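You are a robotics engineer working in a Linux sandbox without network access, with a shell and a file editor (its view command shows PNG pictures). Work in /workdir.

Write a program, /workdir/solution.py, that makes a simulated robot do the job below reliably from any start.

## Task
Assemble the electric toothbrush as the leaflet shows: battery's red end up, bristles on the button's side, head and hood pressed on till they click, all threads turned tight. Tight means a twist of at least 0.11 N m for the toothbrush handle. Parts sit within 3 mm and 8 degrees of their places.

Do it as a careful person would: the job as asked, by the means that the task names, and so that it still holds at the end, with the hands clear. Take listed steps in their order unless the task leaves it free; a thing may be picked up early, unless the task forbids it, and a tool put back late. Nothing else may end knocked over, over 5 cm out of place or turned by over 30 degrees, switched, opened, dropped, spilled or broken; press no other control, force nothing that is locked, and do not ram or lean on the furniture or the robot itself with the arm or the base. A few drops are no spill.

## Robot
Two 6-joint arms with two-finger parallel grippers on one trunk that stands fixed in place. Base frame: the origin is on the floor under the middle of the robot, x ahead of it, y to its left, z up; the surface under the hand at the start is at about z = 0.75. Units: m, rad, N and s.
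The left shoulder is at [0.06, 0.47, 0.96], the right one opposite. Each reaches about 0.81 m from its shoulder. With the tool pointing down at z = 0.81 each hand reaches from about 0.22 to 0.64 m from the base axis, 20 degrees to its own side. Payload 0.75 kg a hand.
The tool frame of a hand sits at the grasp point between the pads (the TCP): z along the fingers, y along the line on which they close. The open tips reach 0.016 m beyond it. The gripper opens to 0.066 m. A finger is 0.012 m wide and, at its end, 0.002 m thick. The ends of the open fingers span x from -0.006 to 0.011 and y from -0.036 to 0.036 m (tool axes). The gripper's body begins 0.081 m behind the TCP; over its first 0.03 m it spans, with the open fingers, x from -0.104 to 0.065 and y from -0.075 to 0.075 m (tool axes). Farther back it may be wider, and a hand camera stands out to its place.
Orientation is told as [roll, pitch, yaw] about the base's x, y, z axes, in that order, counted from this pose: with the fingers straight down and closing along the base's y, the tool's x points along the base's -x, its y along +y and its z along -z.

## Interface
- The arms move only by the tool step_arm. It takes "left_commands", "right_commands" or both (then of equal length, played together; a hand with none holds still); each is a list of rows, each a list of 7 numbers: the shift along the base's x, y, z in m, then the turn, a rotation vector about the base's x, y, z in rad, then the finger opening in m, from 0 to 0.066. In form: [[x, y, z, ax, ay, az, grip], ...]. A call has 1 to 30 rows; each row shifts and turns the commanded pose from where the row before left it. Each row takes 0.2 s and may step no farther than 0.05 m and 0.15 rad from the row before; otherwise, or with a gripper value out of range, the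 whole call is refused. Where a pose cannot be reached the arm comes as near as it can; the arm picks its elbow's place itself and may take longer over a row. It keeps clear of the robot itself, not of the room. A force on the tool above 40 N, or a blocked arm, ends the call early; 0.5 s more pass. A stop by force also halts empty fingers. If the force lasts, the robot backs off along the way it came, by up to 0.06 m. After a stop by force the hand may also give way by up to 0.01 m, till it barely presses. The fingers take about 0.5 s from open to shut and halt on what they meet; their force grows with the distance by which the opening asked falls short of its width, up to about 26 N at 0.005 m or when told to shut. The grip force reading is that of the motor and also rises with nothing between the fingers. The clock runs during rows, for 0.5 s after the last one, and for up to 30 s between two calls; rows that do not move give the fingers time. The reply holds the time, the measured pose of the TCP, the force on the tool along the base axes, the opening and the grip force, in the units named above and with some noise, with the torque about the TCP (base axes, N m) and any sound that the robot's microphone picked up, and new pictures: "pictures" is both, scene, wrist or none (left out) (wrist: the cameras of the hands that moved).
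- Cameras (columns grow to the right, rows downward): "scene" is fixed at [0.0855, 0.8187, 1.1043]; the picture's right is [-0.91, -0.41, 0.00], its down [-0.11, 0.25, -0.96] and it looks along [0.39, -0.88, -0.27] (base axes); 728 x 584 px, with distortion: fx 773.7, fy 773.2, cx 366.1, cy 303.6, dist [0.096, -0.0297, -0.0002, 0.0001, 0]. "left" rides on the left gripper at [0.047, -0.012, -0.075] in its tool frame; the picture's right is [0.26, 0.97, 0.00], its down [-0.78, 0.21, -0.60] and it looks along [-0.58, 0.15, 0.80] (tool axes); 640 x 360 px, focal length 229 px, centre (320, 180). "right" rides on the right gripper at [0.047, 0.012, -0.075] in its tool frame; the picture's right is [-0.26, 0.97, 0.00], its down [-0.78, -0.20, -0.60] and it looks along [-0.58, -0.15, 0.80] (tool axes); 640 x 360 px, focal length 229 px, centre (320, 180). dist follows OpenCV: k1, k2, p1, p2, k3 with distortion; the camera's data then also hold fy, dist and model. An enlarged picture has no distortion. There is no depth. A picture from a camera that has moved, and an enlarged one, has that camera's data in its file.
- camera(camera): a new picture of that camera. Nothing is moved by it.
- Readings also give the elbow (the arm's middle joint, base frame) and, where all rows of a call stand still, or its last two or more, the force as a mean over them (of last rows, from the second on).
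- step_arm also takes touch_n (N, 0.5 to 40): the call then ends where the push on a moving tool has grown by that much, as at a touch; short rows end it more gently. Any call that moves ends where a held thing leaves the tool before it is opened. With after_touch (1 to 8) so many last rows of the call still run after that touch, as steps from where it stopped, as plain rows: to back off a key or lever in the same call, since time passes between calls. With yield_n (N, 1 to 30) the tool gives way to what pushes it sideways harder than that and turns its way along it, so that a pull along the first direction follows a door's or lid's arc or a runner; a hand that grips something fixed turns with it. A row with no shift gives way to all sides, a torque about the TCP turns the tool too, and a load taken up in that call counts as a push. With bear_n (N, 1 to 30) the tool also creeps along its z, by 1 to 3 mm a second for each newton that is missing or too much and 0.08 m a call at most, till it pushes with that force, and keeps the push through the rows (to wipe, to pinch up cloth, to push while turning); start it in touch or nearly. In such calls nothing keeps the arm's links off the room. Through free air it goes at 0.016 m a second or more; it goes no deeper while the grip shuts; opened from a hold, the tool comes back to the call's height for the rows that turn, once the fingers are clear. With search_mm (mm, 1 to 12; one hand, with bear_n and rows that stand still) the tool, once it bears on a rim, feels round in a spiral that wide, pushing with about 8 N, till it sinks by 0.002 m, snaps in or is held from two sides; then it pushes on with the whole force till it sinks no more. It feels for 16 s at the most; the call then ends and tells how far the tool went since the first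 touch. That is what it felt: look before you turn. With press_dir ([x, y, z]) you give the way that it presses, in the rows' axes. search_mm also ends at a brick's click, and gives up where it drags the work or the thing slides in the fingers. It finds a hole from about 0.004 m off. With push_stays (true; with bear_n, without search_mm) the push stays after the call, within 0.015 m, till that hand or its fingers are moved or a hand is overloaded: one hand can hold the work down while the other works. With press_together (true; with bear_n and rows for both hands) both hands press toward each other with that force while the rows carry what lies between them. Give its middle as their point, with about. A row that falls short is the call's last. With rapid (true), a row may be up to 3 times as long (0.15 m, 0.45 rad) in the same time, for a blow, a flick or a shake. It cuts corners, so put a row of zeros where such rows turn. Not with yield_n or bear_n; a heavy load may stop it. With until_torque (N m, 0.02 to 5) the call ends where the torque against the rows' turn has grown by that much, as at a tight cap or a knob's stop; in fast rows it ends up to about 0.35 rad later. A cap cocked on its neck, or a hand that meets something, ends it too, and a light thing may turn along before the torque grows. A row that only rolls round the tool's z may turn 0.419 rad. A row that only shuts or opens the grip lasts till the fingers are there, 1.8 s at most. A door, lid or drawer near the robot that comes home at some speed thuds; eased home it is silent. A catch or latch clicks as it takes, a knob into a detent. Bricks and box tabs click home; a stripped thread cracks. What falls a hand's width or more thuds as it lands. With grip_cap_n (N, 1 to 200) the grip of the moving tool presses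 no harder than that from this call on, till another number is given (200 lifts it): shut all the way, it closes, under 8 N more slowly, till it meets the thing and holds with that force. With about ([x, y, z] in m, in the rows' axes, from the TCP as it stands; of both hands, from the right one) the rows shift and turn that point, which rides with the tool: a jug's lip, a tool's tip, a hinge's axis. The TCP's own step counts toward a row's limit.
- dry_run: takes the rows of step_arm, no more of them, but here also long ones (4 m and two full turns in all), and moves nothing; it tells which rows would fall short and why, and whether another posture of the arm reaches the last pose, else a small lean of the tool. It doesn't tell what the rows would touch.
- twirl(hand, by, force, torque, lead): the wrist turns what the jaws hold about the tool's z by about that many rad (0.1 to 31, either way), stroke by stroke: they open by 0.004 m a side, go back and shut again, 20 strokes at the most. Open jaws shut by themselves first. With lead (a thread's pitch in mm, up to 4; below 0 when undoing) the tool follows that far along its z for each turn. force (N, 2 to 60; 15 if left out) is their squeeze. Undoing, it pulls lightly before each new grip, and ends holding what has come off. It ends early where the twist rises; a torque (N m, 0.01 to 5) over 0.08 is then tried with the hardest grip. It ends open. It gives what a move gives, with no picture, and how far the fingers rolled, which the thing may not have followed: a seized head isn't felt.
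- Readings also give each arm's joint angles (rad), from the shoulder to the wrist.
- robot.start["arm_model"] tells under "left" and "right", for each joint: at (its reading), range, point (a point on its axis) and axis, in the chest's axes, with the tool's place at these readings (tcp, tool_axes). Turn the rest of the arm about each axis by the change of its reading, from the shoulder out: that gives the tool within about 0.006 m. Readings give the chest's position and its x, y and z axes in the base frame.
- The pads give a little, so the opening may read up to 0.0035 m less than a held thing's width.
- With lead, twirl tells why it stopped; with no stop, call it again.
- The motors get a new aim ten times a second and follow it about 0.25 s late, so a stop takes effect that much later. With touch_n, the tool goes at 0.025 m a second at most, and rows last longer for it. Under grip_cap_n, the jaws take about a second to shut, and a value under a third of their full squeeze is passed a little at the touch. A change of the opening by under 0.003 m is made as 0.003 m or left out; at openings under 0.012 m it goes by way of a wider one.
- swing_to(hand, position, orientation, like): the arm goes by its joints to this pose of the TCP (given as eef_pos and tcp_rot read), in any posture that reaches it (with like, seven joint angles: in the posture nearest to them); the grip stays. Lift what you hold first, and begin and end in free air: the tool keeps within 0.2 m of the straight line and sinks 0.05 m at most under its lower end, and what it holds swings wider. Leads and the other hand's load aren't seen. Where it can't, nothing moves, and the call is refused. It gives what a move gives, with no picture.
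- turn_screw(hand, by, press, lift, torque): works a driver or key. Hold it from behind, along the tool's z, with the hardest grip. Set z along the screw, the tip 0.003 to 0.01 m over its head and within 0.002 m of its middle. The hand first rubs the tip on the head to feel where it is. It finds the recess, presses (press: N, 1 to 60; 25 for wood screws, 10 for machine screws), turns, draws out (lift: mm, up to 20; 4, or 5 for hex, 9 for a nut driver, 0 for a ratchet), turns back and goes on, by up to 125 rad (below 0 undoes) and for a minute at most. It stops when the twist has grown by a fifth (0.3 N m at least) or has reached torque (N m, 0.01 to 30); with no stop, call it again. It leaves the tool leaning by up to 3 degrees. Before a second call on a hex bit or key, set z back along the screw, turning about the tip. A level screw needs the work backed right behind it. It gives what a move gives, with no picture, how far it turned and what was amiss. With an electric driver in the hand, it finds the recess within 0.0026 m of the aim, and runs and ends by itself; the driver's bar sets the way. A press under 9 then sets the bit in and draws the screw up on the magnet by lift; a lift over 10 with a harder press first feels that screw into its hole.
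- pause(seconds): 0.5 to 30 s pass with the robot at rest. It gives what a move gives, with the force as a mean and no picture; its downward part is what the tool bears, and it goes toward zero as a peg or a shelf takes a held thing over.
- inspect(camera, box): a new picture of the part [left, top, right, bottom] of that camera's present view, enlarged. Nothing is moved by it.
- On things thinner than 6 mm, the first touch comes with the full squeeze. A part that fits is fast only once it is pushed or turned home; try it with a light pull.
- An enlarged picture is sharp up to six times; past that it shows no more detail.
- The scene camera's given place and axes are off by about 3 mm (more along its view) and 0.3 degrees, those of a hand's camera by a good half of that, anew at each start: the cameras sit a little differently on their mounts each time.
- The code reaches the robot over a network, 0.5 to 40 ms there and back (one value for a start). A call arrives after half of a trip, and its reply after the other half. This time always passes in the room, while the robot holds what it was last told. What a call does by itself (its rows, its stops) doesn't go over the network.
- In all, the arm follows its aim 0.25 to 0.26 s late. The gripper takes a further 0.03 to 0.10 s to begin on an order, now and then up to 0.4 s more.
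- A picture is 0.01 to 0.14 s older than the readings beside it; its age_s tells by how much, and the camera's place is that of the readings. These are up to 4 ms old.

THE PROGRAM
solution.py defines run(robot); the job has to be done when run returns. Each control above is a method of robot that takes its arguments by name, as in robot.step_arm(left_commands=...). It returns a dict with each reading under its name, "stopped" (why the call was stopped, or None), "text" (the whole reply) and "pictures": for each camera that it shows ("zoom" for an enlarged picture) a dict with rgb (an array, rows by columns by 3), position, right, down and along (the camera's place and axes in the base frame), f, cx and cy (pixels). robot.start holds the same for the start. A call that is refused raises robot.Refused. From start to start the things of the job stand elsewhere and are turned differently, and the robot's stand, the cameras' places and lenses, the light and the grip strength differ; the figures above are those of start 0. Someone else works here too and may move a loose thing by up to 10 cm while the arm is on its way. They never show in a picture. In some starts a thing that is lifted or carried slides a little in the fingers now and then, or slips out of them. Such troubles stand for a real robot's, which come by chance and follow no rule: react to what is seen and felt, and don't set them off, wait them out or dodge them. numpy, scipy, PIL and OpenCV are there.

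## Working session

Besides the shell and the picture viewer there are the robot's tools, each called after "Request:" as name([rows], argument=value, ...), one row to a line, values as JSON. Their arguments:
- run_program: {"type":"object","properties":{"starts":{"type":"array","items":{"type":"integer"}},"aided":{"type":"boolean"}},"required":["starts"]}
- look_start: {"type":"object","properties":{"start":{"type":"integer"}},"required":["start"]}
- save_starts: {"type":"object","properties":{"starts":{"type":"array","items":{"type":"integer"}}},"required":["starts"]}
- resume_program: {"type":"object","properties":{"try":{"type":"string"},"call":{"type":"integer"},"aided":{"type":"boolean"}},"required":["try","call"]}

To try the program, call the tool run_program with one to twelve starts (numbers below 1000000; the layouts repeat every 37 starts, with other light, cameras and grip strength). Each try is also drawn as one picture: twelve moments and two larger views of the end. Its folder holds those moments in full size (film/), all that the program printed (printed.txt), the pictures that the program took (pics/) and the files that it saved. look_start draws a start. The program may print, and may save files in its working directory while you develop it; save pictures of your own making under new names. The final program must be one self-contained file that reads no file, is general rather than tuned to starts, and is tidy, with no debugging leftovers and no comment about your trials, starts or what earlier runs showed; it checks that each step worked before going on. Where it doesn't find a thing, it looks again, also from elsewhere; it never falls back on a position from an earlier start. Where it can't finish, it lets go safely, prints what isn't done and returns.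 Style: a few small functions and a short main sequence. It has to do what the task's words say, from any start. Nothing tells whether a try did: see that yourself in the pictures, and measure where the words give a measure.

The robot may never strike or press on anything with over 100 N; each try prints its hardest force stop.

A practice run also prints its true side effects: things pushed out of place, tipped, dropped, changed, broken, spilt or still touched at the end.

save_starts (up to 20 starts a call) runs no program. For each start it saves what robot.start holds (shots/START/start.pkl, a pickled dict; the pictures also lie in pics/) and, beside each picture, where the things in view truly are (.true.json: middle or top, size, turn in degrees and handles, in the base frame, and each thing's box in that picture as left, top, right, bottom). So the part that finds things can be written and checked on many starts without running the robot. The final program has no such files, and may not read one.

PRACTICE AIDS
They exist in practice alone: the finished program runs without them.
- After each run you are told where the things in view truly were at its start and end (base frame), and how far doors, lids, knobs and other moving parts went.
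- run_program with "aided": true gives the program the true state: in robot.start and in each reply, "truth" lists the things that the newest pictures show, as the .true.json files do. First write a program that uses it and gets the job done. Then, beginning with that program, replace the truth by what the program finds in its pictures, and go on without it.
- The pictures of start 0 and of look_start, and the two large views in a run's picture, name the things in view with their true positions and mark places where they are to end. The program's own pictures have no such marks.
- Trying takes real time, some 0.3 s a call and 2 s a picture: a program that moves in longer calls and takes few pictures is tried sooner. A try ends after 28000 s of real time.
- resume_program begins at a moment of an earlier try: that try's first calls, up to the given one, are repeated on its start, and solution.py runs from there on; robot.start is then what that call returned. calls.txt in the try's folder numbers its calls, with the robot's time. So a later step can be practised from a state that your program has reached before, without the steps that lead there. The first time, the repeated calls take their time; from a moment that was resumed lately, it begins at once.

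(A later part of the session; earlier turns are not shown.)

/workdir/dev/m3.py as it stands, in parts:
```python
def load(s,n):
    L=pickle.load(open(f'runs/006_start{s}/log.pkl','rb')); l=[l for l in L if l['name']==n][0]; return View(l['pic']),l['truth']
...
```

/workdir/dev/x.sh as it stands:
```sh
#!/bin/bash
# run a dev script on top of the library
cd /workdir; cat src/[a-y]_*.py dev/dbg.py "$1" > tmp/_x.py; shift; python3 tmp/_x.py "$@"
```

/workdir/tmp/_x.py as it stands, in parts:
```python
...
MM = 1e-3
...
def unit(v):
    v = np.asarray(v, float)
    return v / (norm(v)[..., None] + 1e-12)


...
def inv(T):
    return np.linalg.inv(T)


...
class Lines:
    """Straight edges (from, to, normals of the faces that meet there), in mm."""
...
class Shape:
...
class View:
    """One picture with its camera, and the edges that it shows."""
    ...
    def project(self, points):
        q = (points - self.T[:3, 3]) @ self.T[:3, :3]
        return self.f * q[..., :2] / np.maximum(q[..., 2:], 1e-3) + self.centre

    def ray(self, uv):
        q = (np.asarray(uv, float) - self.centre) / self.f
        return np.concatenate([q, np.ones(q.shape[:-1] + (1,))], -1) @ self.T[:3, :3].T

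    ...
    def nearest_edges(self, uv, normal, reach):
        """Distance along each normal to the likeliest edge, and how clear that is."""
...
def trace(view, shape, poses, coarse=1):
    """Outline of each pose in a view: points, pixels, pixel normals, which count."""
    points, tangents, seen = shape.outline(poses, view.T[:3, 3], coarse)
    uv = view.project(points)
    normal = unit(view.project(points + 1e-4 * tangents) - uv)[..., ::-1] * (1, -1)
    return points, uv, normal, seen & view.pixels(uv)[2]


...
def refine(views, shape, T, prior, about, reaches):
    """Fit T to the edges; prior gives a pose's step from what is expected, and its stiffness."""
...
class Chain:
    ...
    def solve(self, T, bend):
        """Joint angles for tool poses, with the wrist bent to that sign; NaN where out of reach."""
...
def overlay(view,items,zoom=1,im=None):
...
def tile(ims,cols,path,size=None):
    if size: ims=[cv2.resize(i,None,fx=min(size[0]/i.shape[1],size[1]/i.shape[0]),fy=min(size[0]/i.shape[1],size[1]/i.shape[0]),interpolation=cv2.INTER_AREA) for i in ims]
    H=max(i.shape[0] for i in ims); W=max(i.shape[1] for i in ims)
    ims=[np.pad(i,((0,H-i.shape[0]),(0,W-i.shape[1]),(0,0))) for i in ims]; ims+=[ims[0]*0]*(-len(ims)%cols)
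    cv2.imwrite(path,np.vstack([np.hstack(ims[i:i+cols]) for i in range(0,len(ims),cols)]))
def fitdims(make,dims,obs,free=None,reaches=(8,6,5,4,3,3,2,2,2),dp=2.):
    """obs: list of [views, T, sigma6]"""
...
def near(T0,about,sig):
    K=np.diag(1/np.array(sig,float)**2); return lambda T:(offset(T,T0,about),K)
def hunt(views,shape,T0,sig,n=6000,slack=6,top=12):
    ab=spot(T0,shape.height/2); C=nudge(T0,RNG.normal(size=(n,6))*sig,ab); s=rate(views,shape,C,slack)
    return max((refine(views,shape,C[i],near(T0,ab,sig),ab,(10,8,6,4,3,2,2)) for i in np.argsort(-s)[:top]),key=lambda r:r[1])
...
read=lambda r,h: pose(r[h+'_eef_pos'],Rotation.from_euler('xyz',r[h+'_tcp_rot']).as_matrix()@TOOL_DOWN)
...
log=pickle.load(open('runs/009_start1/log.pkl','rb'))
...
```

```bash
cd /workdir; cat > dev/t.py <<'E'
LOG,PICS=pickle.load(open('runs/008_start0/log.pkl','rb'))
def tv(i):
    v=View(PICS[i]['pic']); v.T=inv(read(PICS[i]['state'],'left'))@v.T; return v
def tri(rays):
    A=sum(np.eye(3)-np.outer(unit(d),unit(d)) for o,d in rays); b=sum((np.eye(3)-np.outer(unit(d),unit(d)))@o for o,d in rays); return np.linalg.solve(A,b)
a,b=tv(7),tv(9)
M=np.array([1,-1,1])
for nm,pts in dict(hi=[(161,135),(256,158),(524,227),(437,206)],lo=[(150,220),(239,241),(492,302),(409,283)]).items():
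    rays=[]
    for (v,g,s),p in zip([(a,.02,-1),(b,.01,-1),(a,.02,1),(b,.01,1)],pts):
        m=np.array([1,s,1]); rays.append((v.T[:3,3]*m-Y*g,v.ray(p)*m))
    print(nm,tri(rays)*1e3, [ (o+d*(-o[1]/d[1]))*1e3 for o,d in rays])
def finger(gap,zt,xh,xl,sl,so,oy,t,su):
    E=[]
    for s in (1,-1):
        y=s*gap/2
        E+=[((xh,y,zt),(xl,y,zt)),((xl,y,zt),(xl-sl,y,zt-25)),((xh,y+s*t,zt),(xh+so,y+s*(t+oy),zt-15))]
    return Shape([Lines([(a,b,[(0,0,-1)]) for a,b in E])],0,0,0.7)
dims=dict(zt=16,xh=6,xl=-6,sl=6,so=4,oy=7,t=1,su=0)
from scipy.optimize import least_squares
im=[overlay(v,[(finger(g,**dims),np.eye(4))]) for v,g in((a,40),(b,20))]
tile(im,2,'tmp/a.png')
E
dev/x.sh dev/t.py
```

```text
hi [11.007 -0.308 14.636] [array([ 8.911,  0.   , 19.949]), array([14.741,  0.   ,  5.815]), array([10.478,  0.   , 15.807]), array([10.683,  0.   , 15.033])]
lo [ 1.91  -0.574 13.698] [array([-3.54 ,  0.   , 24.499]), array([ 9.14 ,  0.   , -0.156]), array([ 0.858,  0.   , 15.626]), array([ 1.123,  0.   , 14.927])]
```

View /workdir/tmp/a.png

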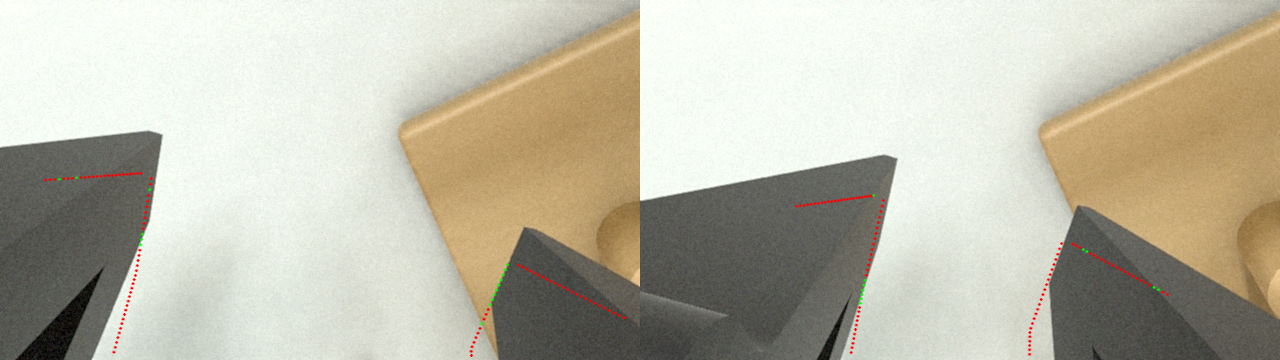

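```bash
cd /workdir; cat > dev/t.py <<'E'
from scipy.optimize import least_squares
LOG,PICS=pickle.load(open('runs/008_start0/log.pkl','rb'))
def tv(i):
    v=View(PICS[i]['pic']); v.T=inv(read(PICS[i]['state'],'left'))@v.T; v.gap=PICS[i]['state']['left_finger_gap']*1e3; return v
def finger(gap,zt,zl,xh,xl,sl,so,oy,t,yi,sy,L=1):
    E=[]
    for s in (1,-1):
        y=s*(gap/2+yi)
        E+=[((xh,y,zt),(xl,y,zl)),((xl,y,zl),(xl-sl*L,y+s*sy*L,zl-25*L)),((xh,y+s*t,zt),(xh+so,y+s*(t+oy),zt-15))]
    return Shape([Lines([(a,b,[(0,0,-1)]) for a,b in E])],0,0,0.7)
dims=dict(zt=14.6,zl=13.7,xh=11,xl=1.9,sl=12,so=4,oy=7,t=1,yi=-.4,sy=0); x=np.array(list(dims.values()),float); x0=x.copy()
V=[tv(i) for i in (7,9,5,6,8)]
mk=lambda v,x:finger(v.gap,*x)
for w in (30,20,14,10,6,4,3,2,2,2):
    H=np.eye(len(x))/9; g=(x0-x)/9
    for v in V:
        ww=max(2,w*v.f/917); P,uv,n,k=(a[0] for a in trace(v,mk(v,x),np.eye(4)[None])); e,c=v.nearest_edges(uv[k],n[k],ww); wt=c*np.clip(1-(e/ww)**2,0,1)**2/(ww/2)**2
        J=np.stack([((trace(v,mk(v,x+d*1e-4),np.eye(4)[None])[1][0]-uv)*n).sum(1)[k]/1e-4 for d in np.eye(len(x))],1); H+=J.T@(J*wt[:,None]); g+=J.T@(wt*e)
    x=x+np.linalg.solve(H,g)
print(dict(zip(dims,x.round(2).tolist())))
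tile([overlay(v,[(mk(v,x),np.eye(4))]) for v in V[:4]],2,'tmp/a.png')
out={'left':[],'right':[]}
for s in range(37):
    st=pickle.load(open(f'shots/{s}/start.pkl','rb'))
    for h in out:
        v=View(st['pictures'][h]); v.T=inv(read(st,h))@v.T; v.gap=st[h+'_finger_gap']*1e3
        T,sc=hunt([v],finger(v.gap,*x,L=1.6),np.eye(4),np.r_[[.002]*3,[.002]*3],n=300,top=3); out[h].append(np.r_[T[:3,3]*1e3,sc,v.T[:3,3]*1e3,v.f])
for h in out: a=np.array(out[h]); print(h,np.median(a,0),a.std(0))
E
dev/x.sh dev/t.py
```

```text
{'zt': 13.57, 'zl': 13.3, 'xh': 11.11, 'xl': 0.92, 'sl': 9.21, 'so': 3.02, 'oy': 6.65, 't': 2.56, 'yi': -0.41, 'sy': 2.73}
left [ -2.114  -0.53    0.157   0.779  47.49  -12.653 -75.267 229.3  ] [1.696 1.072 1.556 0.027 0.482 0.511 0.166 0.   ]
right [ -2.113   0.266   1.25    0.666  47.12   12.598 -74.759 229.3  ] [1.458 1.223 1.61  0.059 0.305 0.265 0.203 0.   ]
```

View /workdir/tmp/a.png

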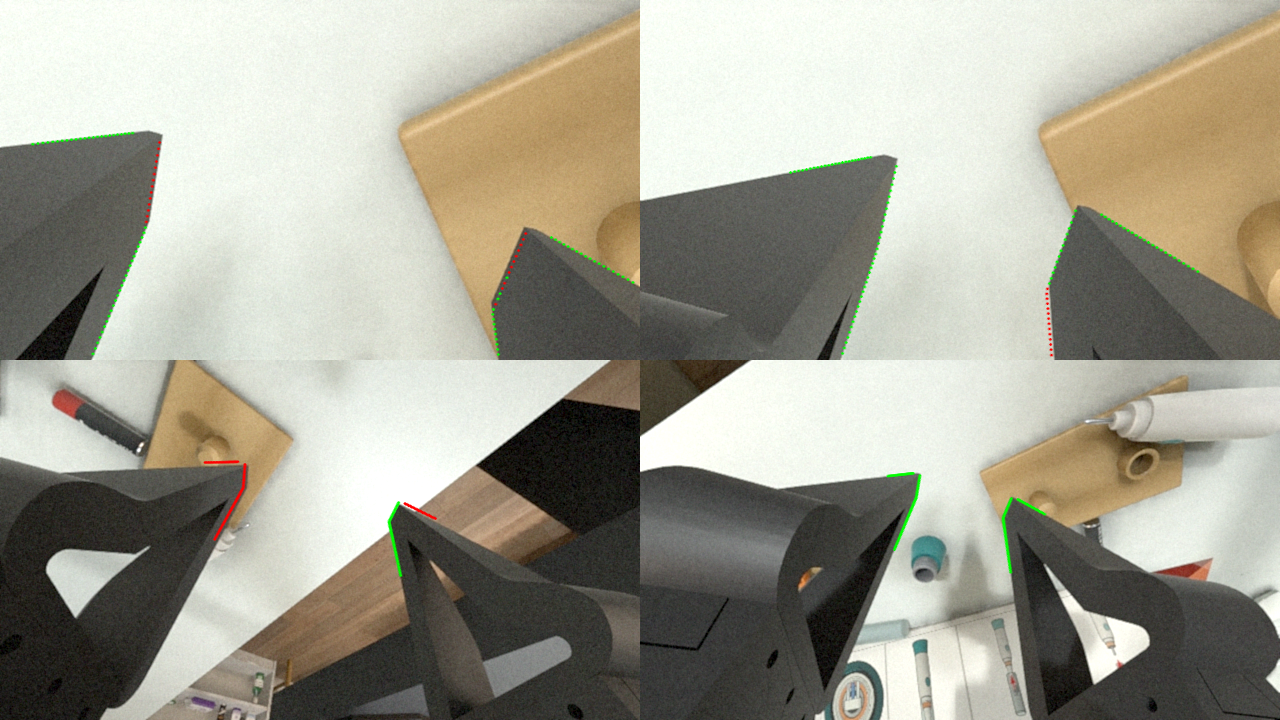

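```bash
cd /workdir; cat > dev/t.py <<'E'
def finger(zt,zl,xh,xl,sl,so,oy,t,sy,yi):
    E=[]
    for s in (1,-1):
        y=s*(33+yi)
        E+=[((xh,y,zt),(xl,y,zl)),((xl,y,zl),(xl-sl,y+s*sy,zl-40)),((xh,y+s*t,zt),(xh+so,y+s*(t+oy),zt-18))]
    return Shape([Lines([(a,b,[(0,0,-1)]) for a,b in E])],0,0,1.013)
dims=dict(zt=14.6,zl=14.3,xh=9,xl=-1.2,sl=14.7,so=3.6,oy=8,t=2.5,sy=3,yi=0)
obs=[]
for s in range(37):
    st=pickle.load(open(f'shots/{s}/start.pkl','rb'))
    for h in ('left','right'):
        v=View(st['pictures'][h]); v.T=inv(read(st,h))@v.T
        obs.append([[v],np.eye(4),np.r_[[.0017]*3,[.003]*3]])
        obs[-1][1]=np.eye(4)
T0=[o[1].copy() for o in obs]
S=fitdims(finger,dims,obs,reaches=(12,10,8,6,5,4,3,3,2,2,2))
a=np.array([o[1][:3,3]*1e3 for o in obs]); print(a[::2].mean(0),a[1::2].mean(0),a.std(0))
print(np.array([refine(o[0],S,o[1],near(np.eye(4),np.zeros(3),o[2]),np.zeros(3),(2,))[1] for o in obs]).round(2))
tile([overlay(o[0][0],[(S,o[1])],2)[120:600,300:980] for o in obs[:4]],2,'tmp/a.png')
E
dev/x.sh dev/t.py
```

```text
{'zt': 14.58, 'zl': 14.5, 'xh': 8.84, 'xl': -0.6, 'sl': 14.25, 'so': 3.77, 'oy': 7.42, 't': 2.42, 'sy': 3.88, 'yi': -0.56}
[-0.007 -0.422 -0.446] [0.017 0.465 0.449] [1.459 1.203 1.614]
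[0.79 0.45 0.82 0.7  0.84 0.7  0.83 0.63 0.86 0.74 0.82 0.72 0.83 0.63 0.79 0.63 0.84 0.76 0.84 0.74 0.82 0.69 0.79 0.58 0.83 0.74 0.85 0.69 0.82 0.64 0.83 0.58 0.83 0.7  0.84 0.61 0.81 0.58 0.82
 0.35 0.8  0.71 0.83 0.77 0.82 0.69 0.82 0.68 0.81 0.63 0.77 0.76 0.83 0.7  0.85 0.74 0.83 0.61 0.86 0.65 0.81 0.75 0.82 0.67 0.85 0.79 0.85 0.61 0.78 0.75 0.77 0.76 0.81 0.66]
```

View /workdir/tmp/a.png

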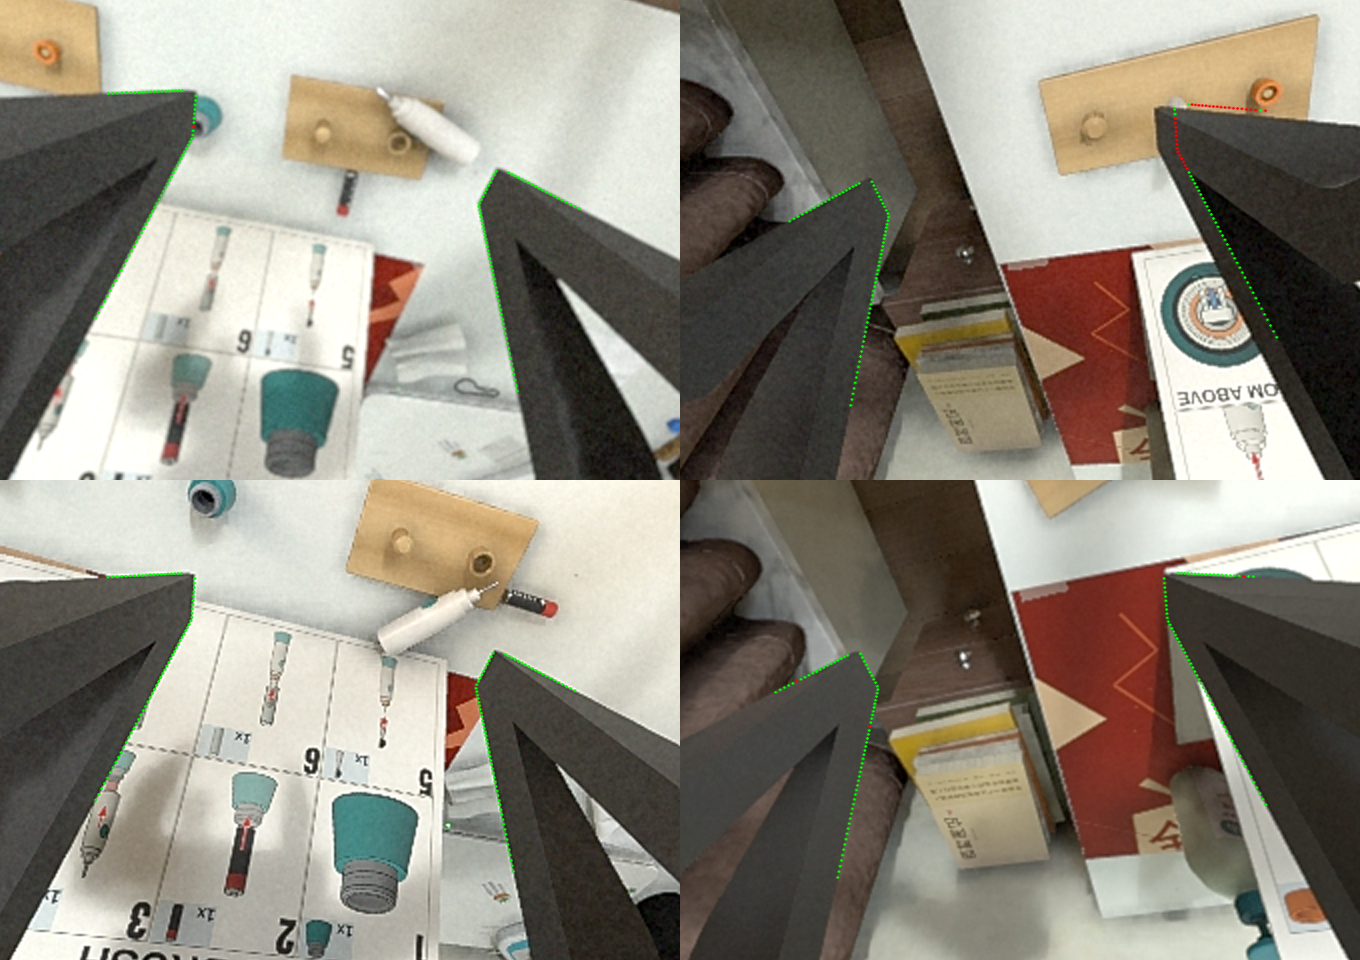

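```bash
cd /workdir; df -h . | tail -1; cat > dev/t.py <<'E'
LOG,PICS=pickle.load(open('runs/008_start0/log.pkl','rb'))
def tv(i):
    v=View(PICS[i]['pic']); v.T=inv(read(PICS[i]['state'],'left'))@v.T; v.gap=PICS[i]['state']['left_finger_gap']; v.T[:3,3]-=[.0021,0,-.001]; return v
H=[[(-1,0,15),(9,0,15),(9,3,15),(16,0,-22),(16.5,18,-22),(-14,3,-22),(-14,18,-22)]]
H.append([(x,y,z) for x,z in [(15,-21),(22,-25),(27,-31),(28,-38),(24,-46),(-14,-22),(-22,-40),(-22,-68),(22,-68)] for y in (2,24)])
ims=[]
for i in (5,6,8,10):
    v=tv(i); im=np.clip((v.rgb[:,:,::-1]/200.)**.5*255,0,255).astype('uint8').copy()
    for s in (1,-1):
        for h in H:
            P=(np.array(h)*MM+Y*v.gap/2)*[1,s,1]; cv2.polylines(im,[cv2.convexHull(v.project(P).astype(np.int32))],True,(0,255,0))
    ims.append(im)
tile(ims,2,'tmp/a.png')
E
dev/x.sh dev/t.py
```

```text
/dev/vda        252G  1.8G   80G   3% /
```

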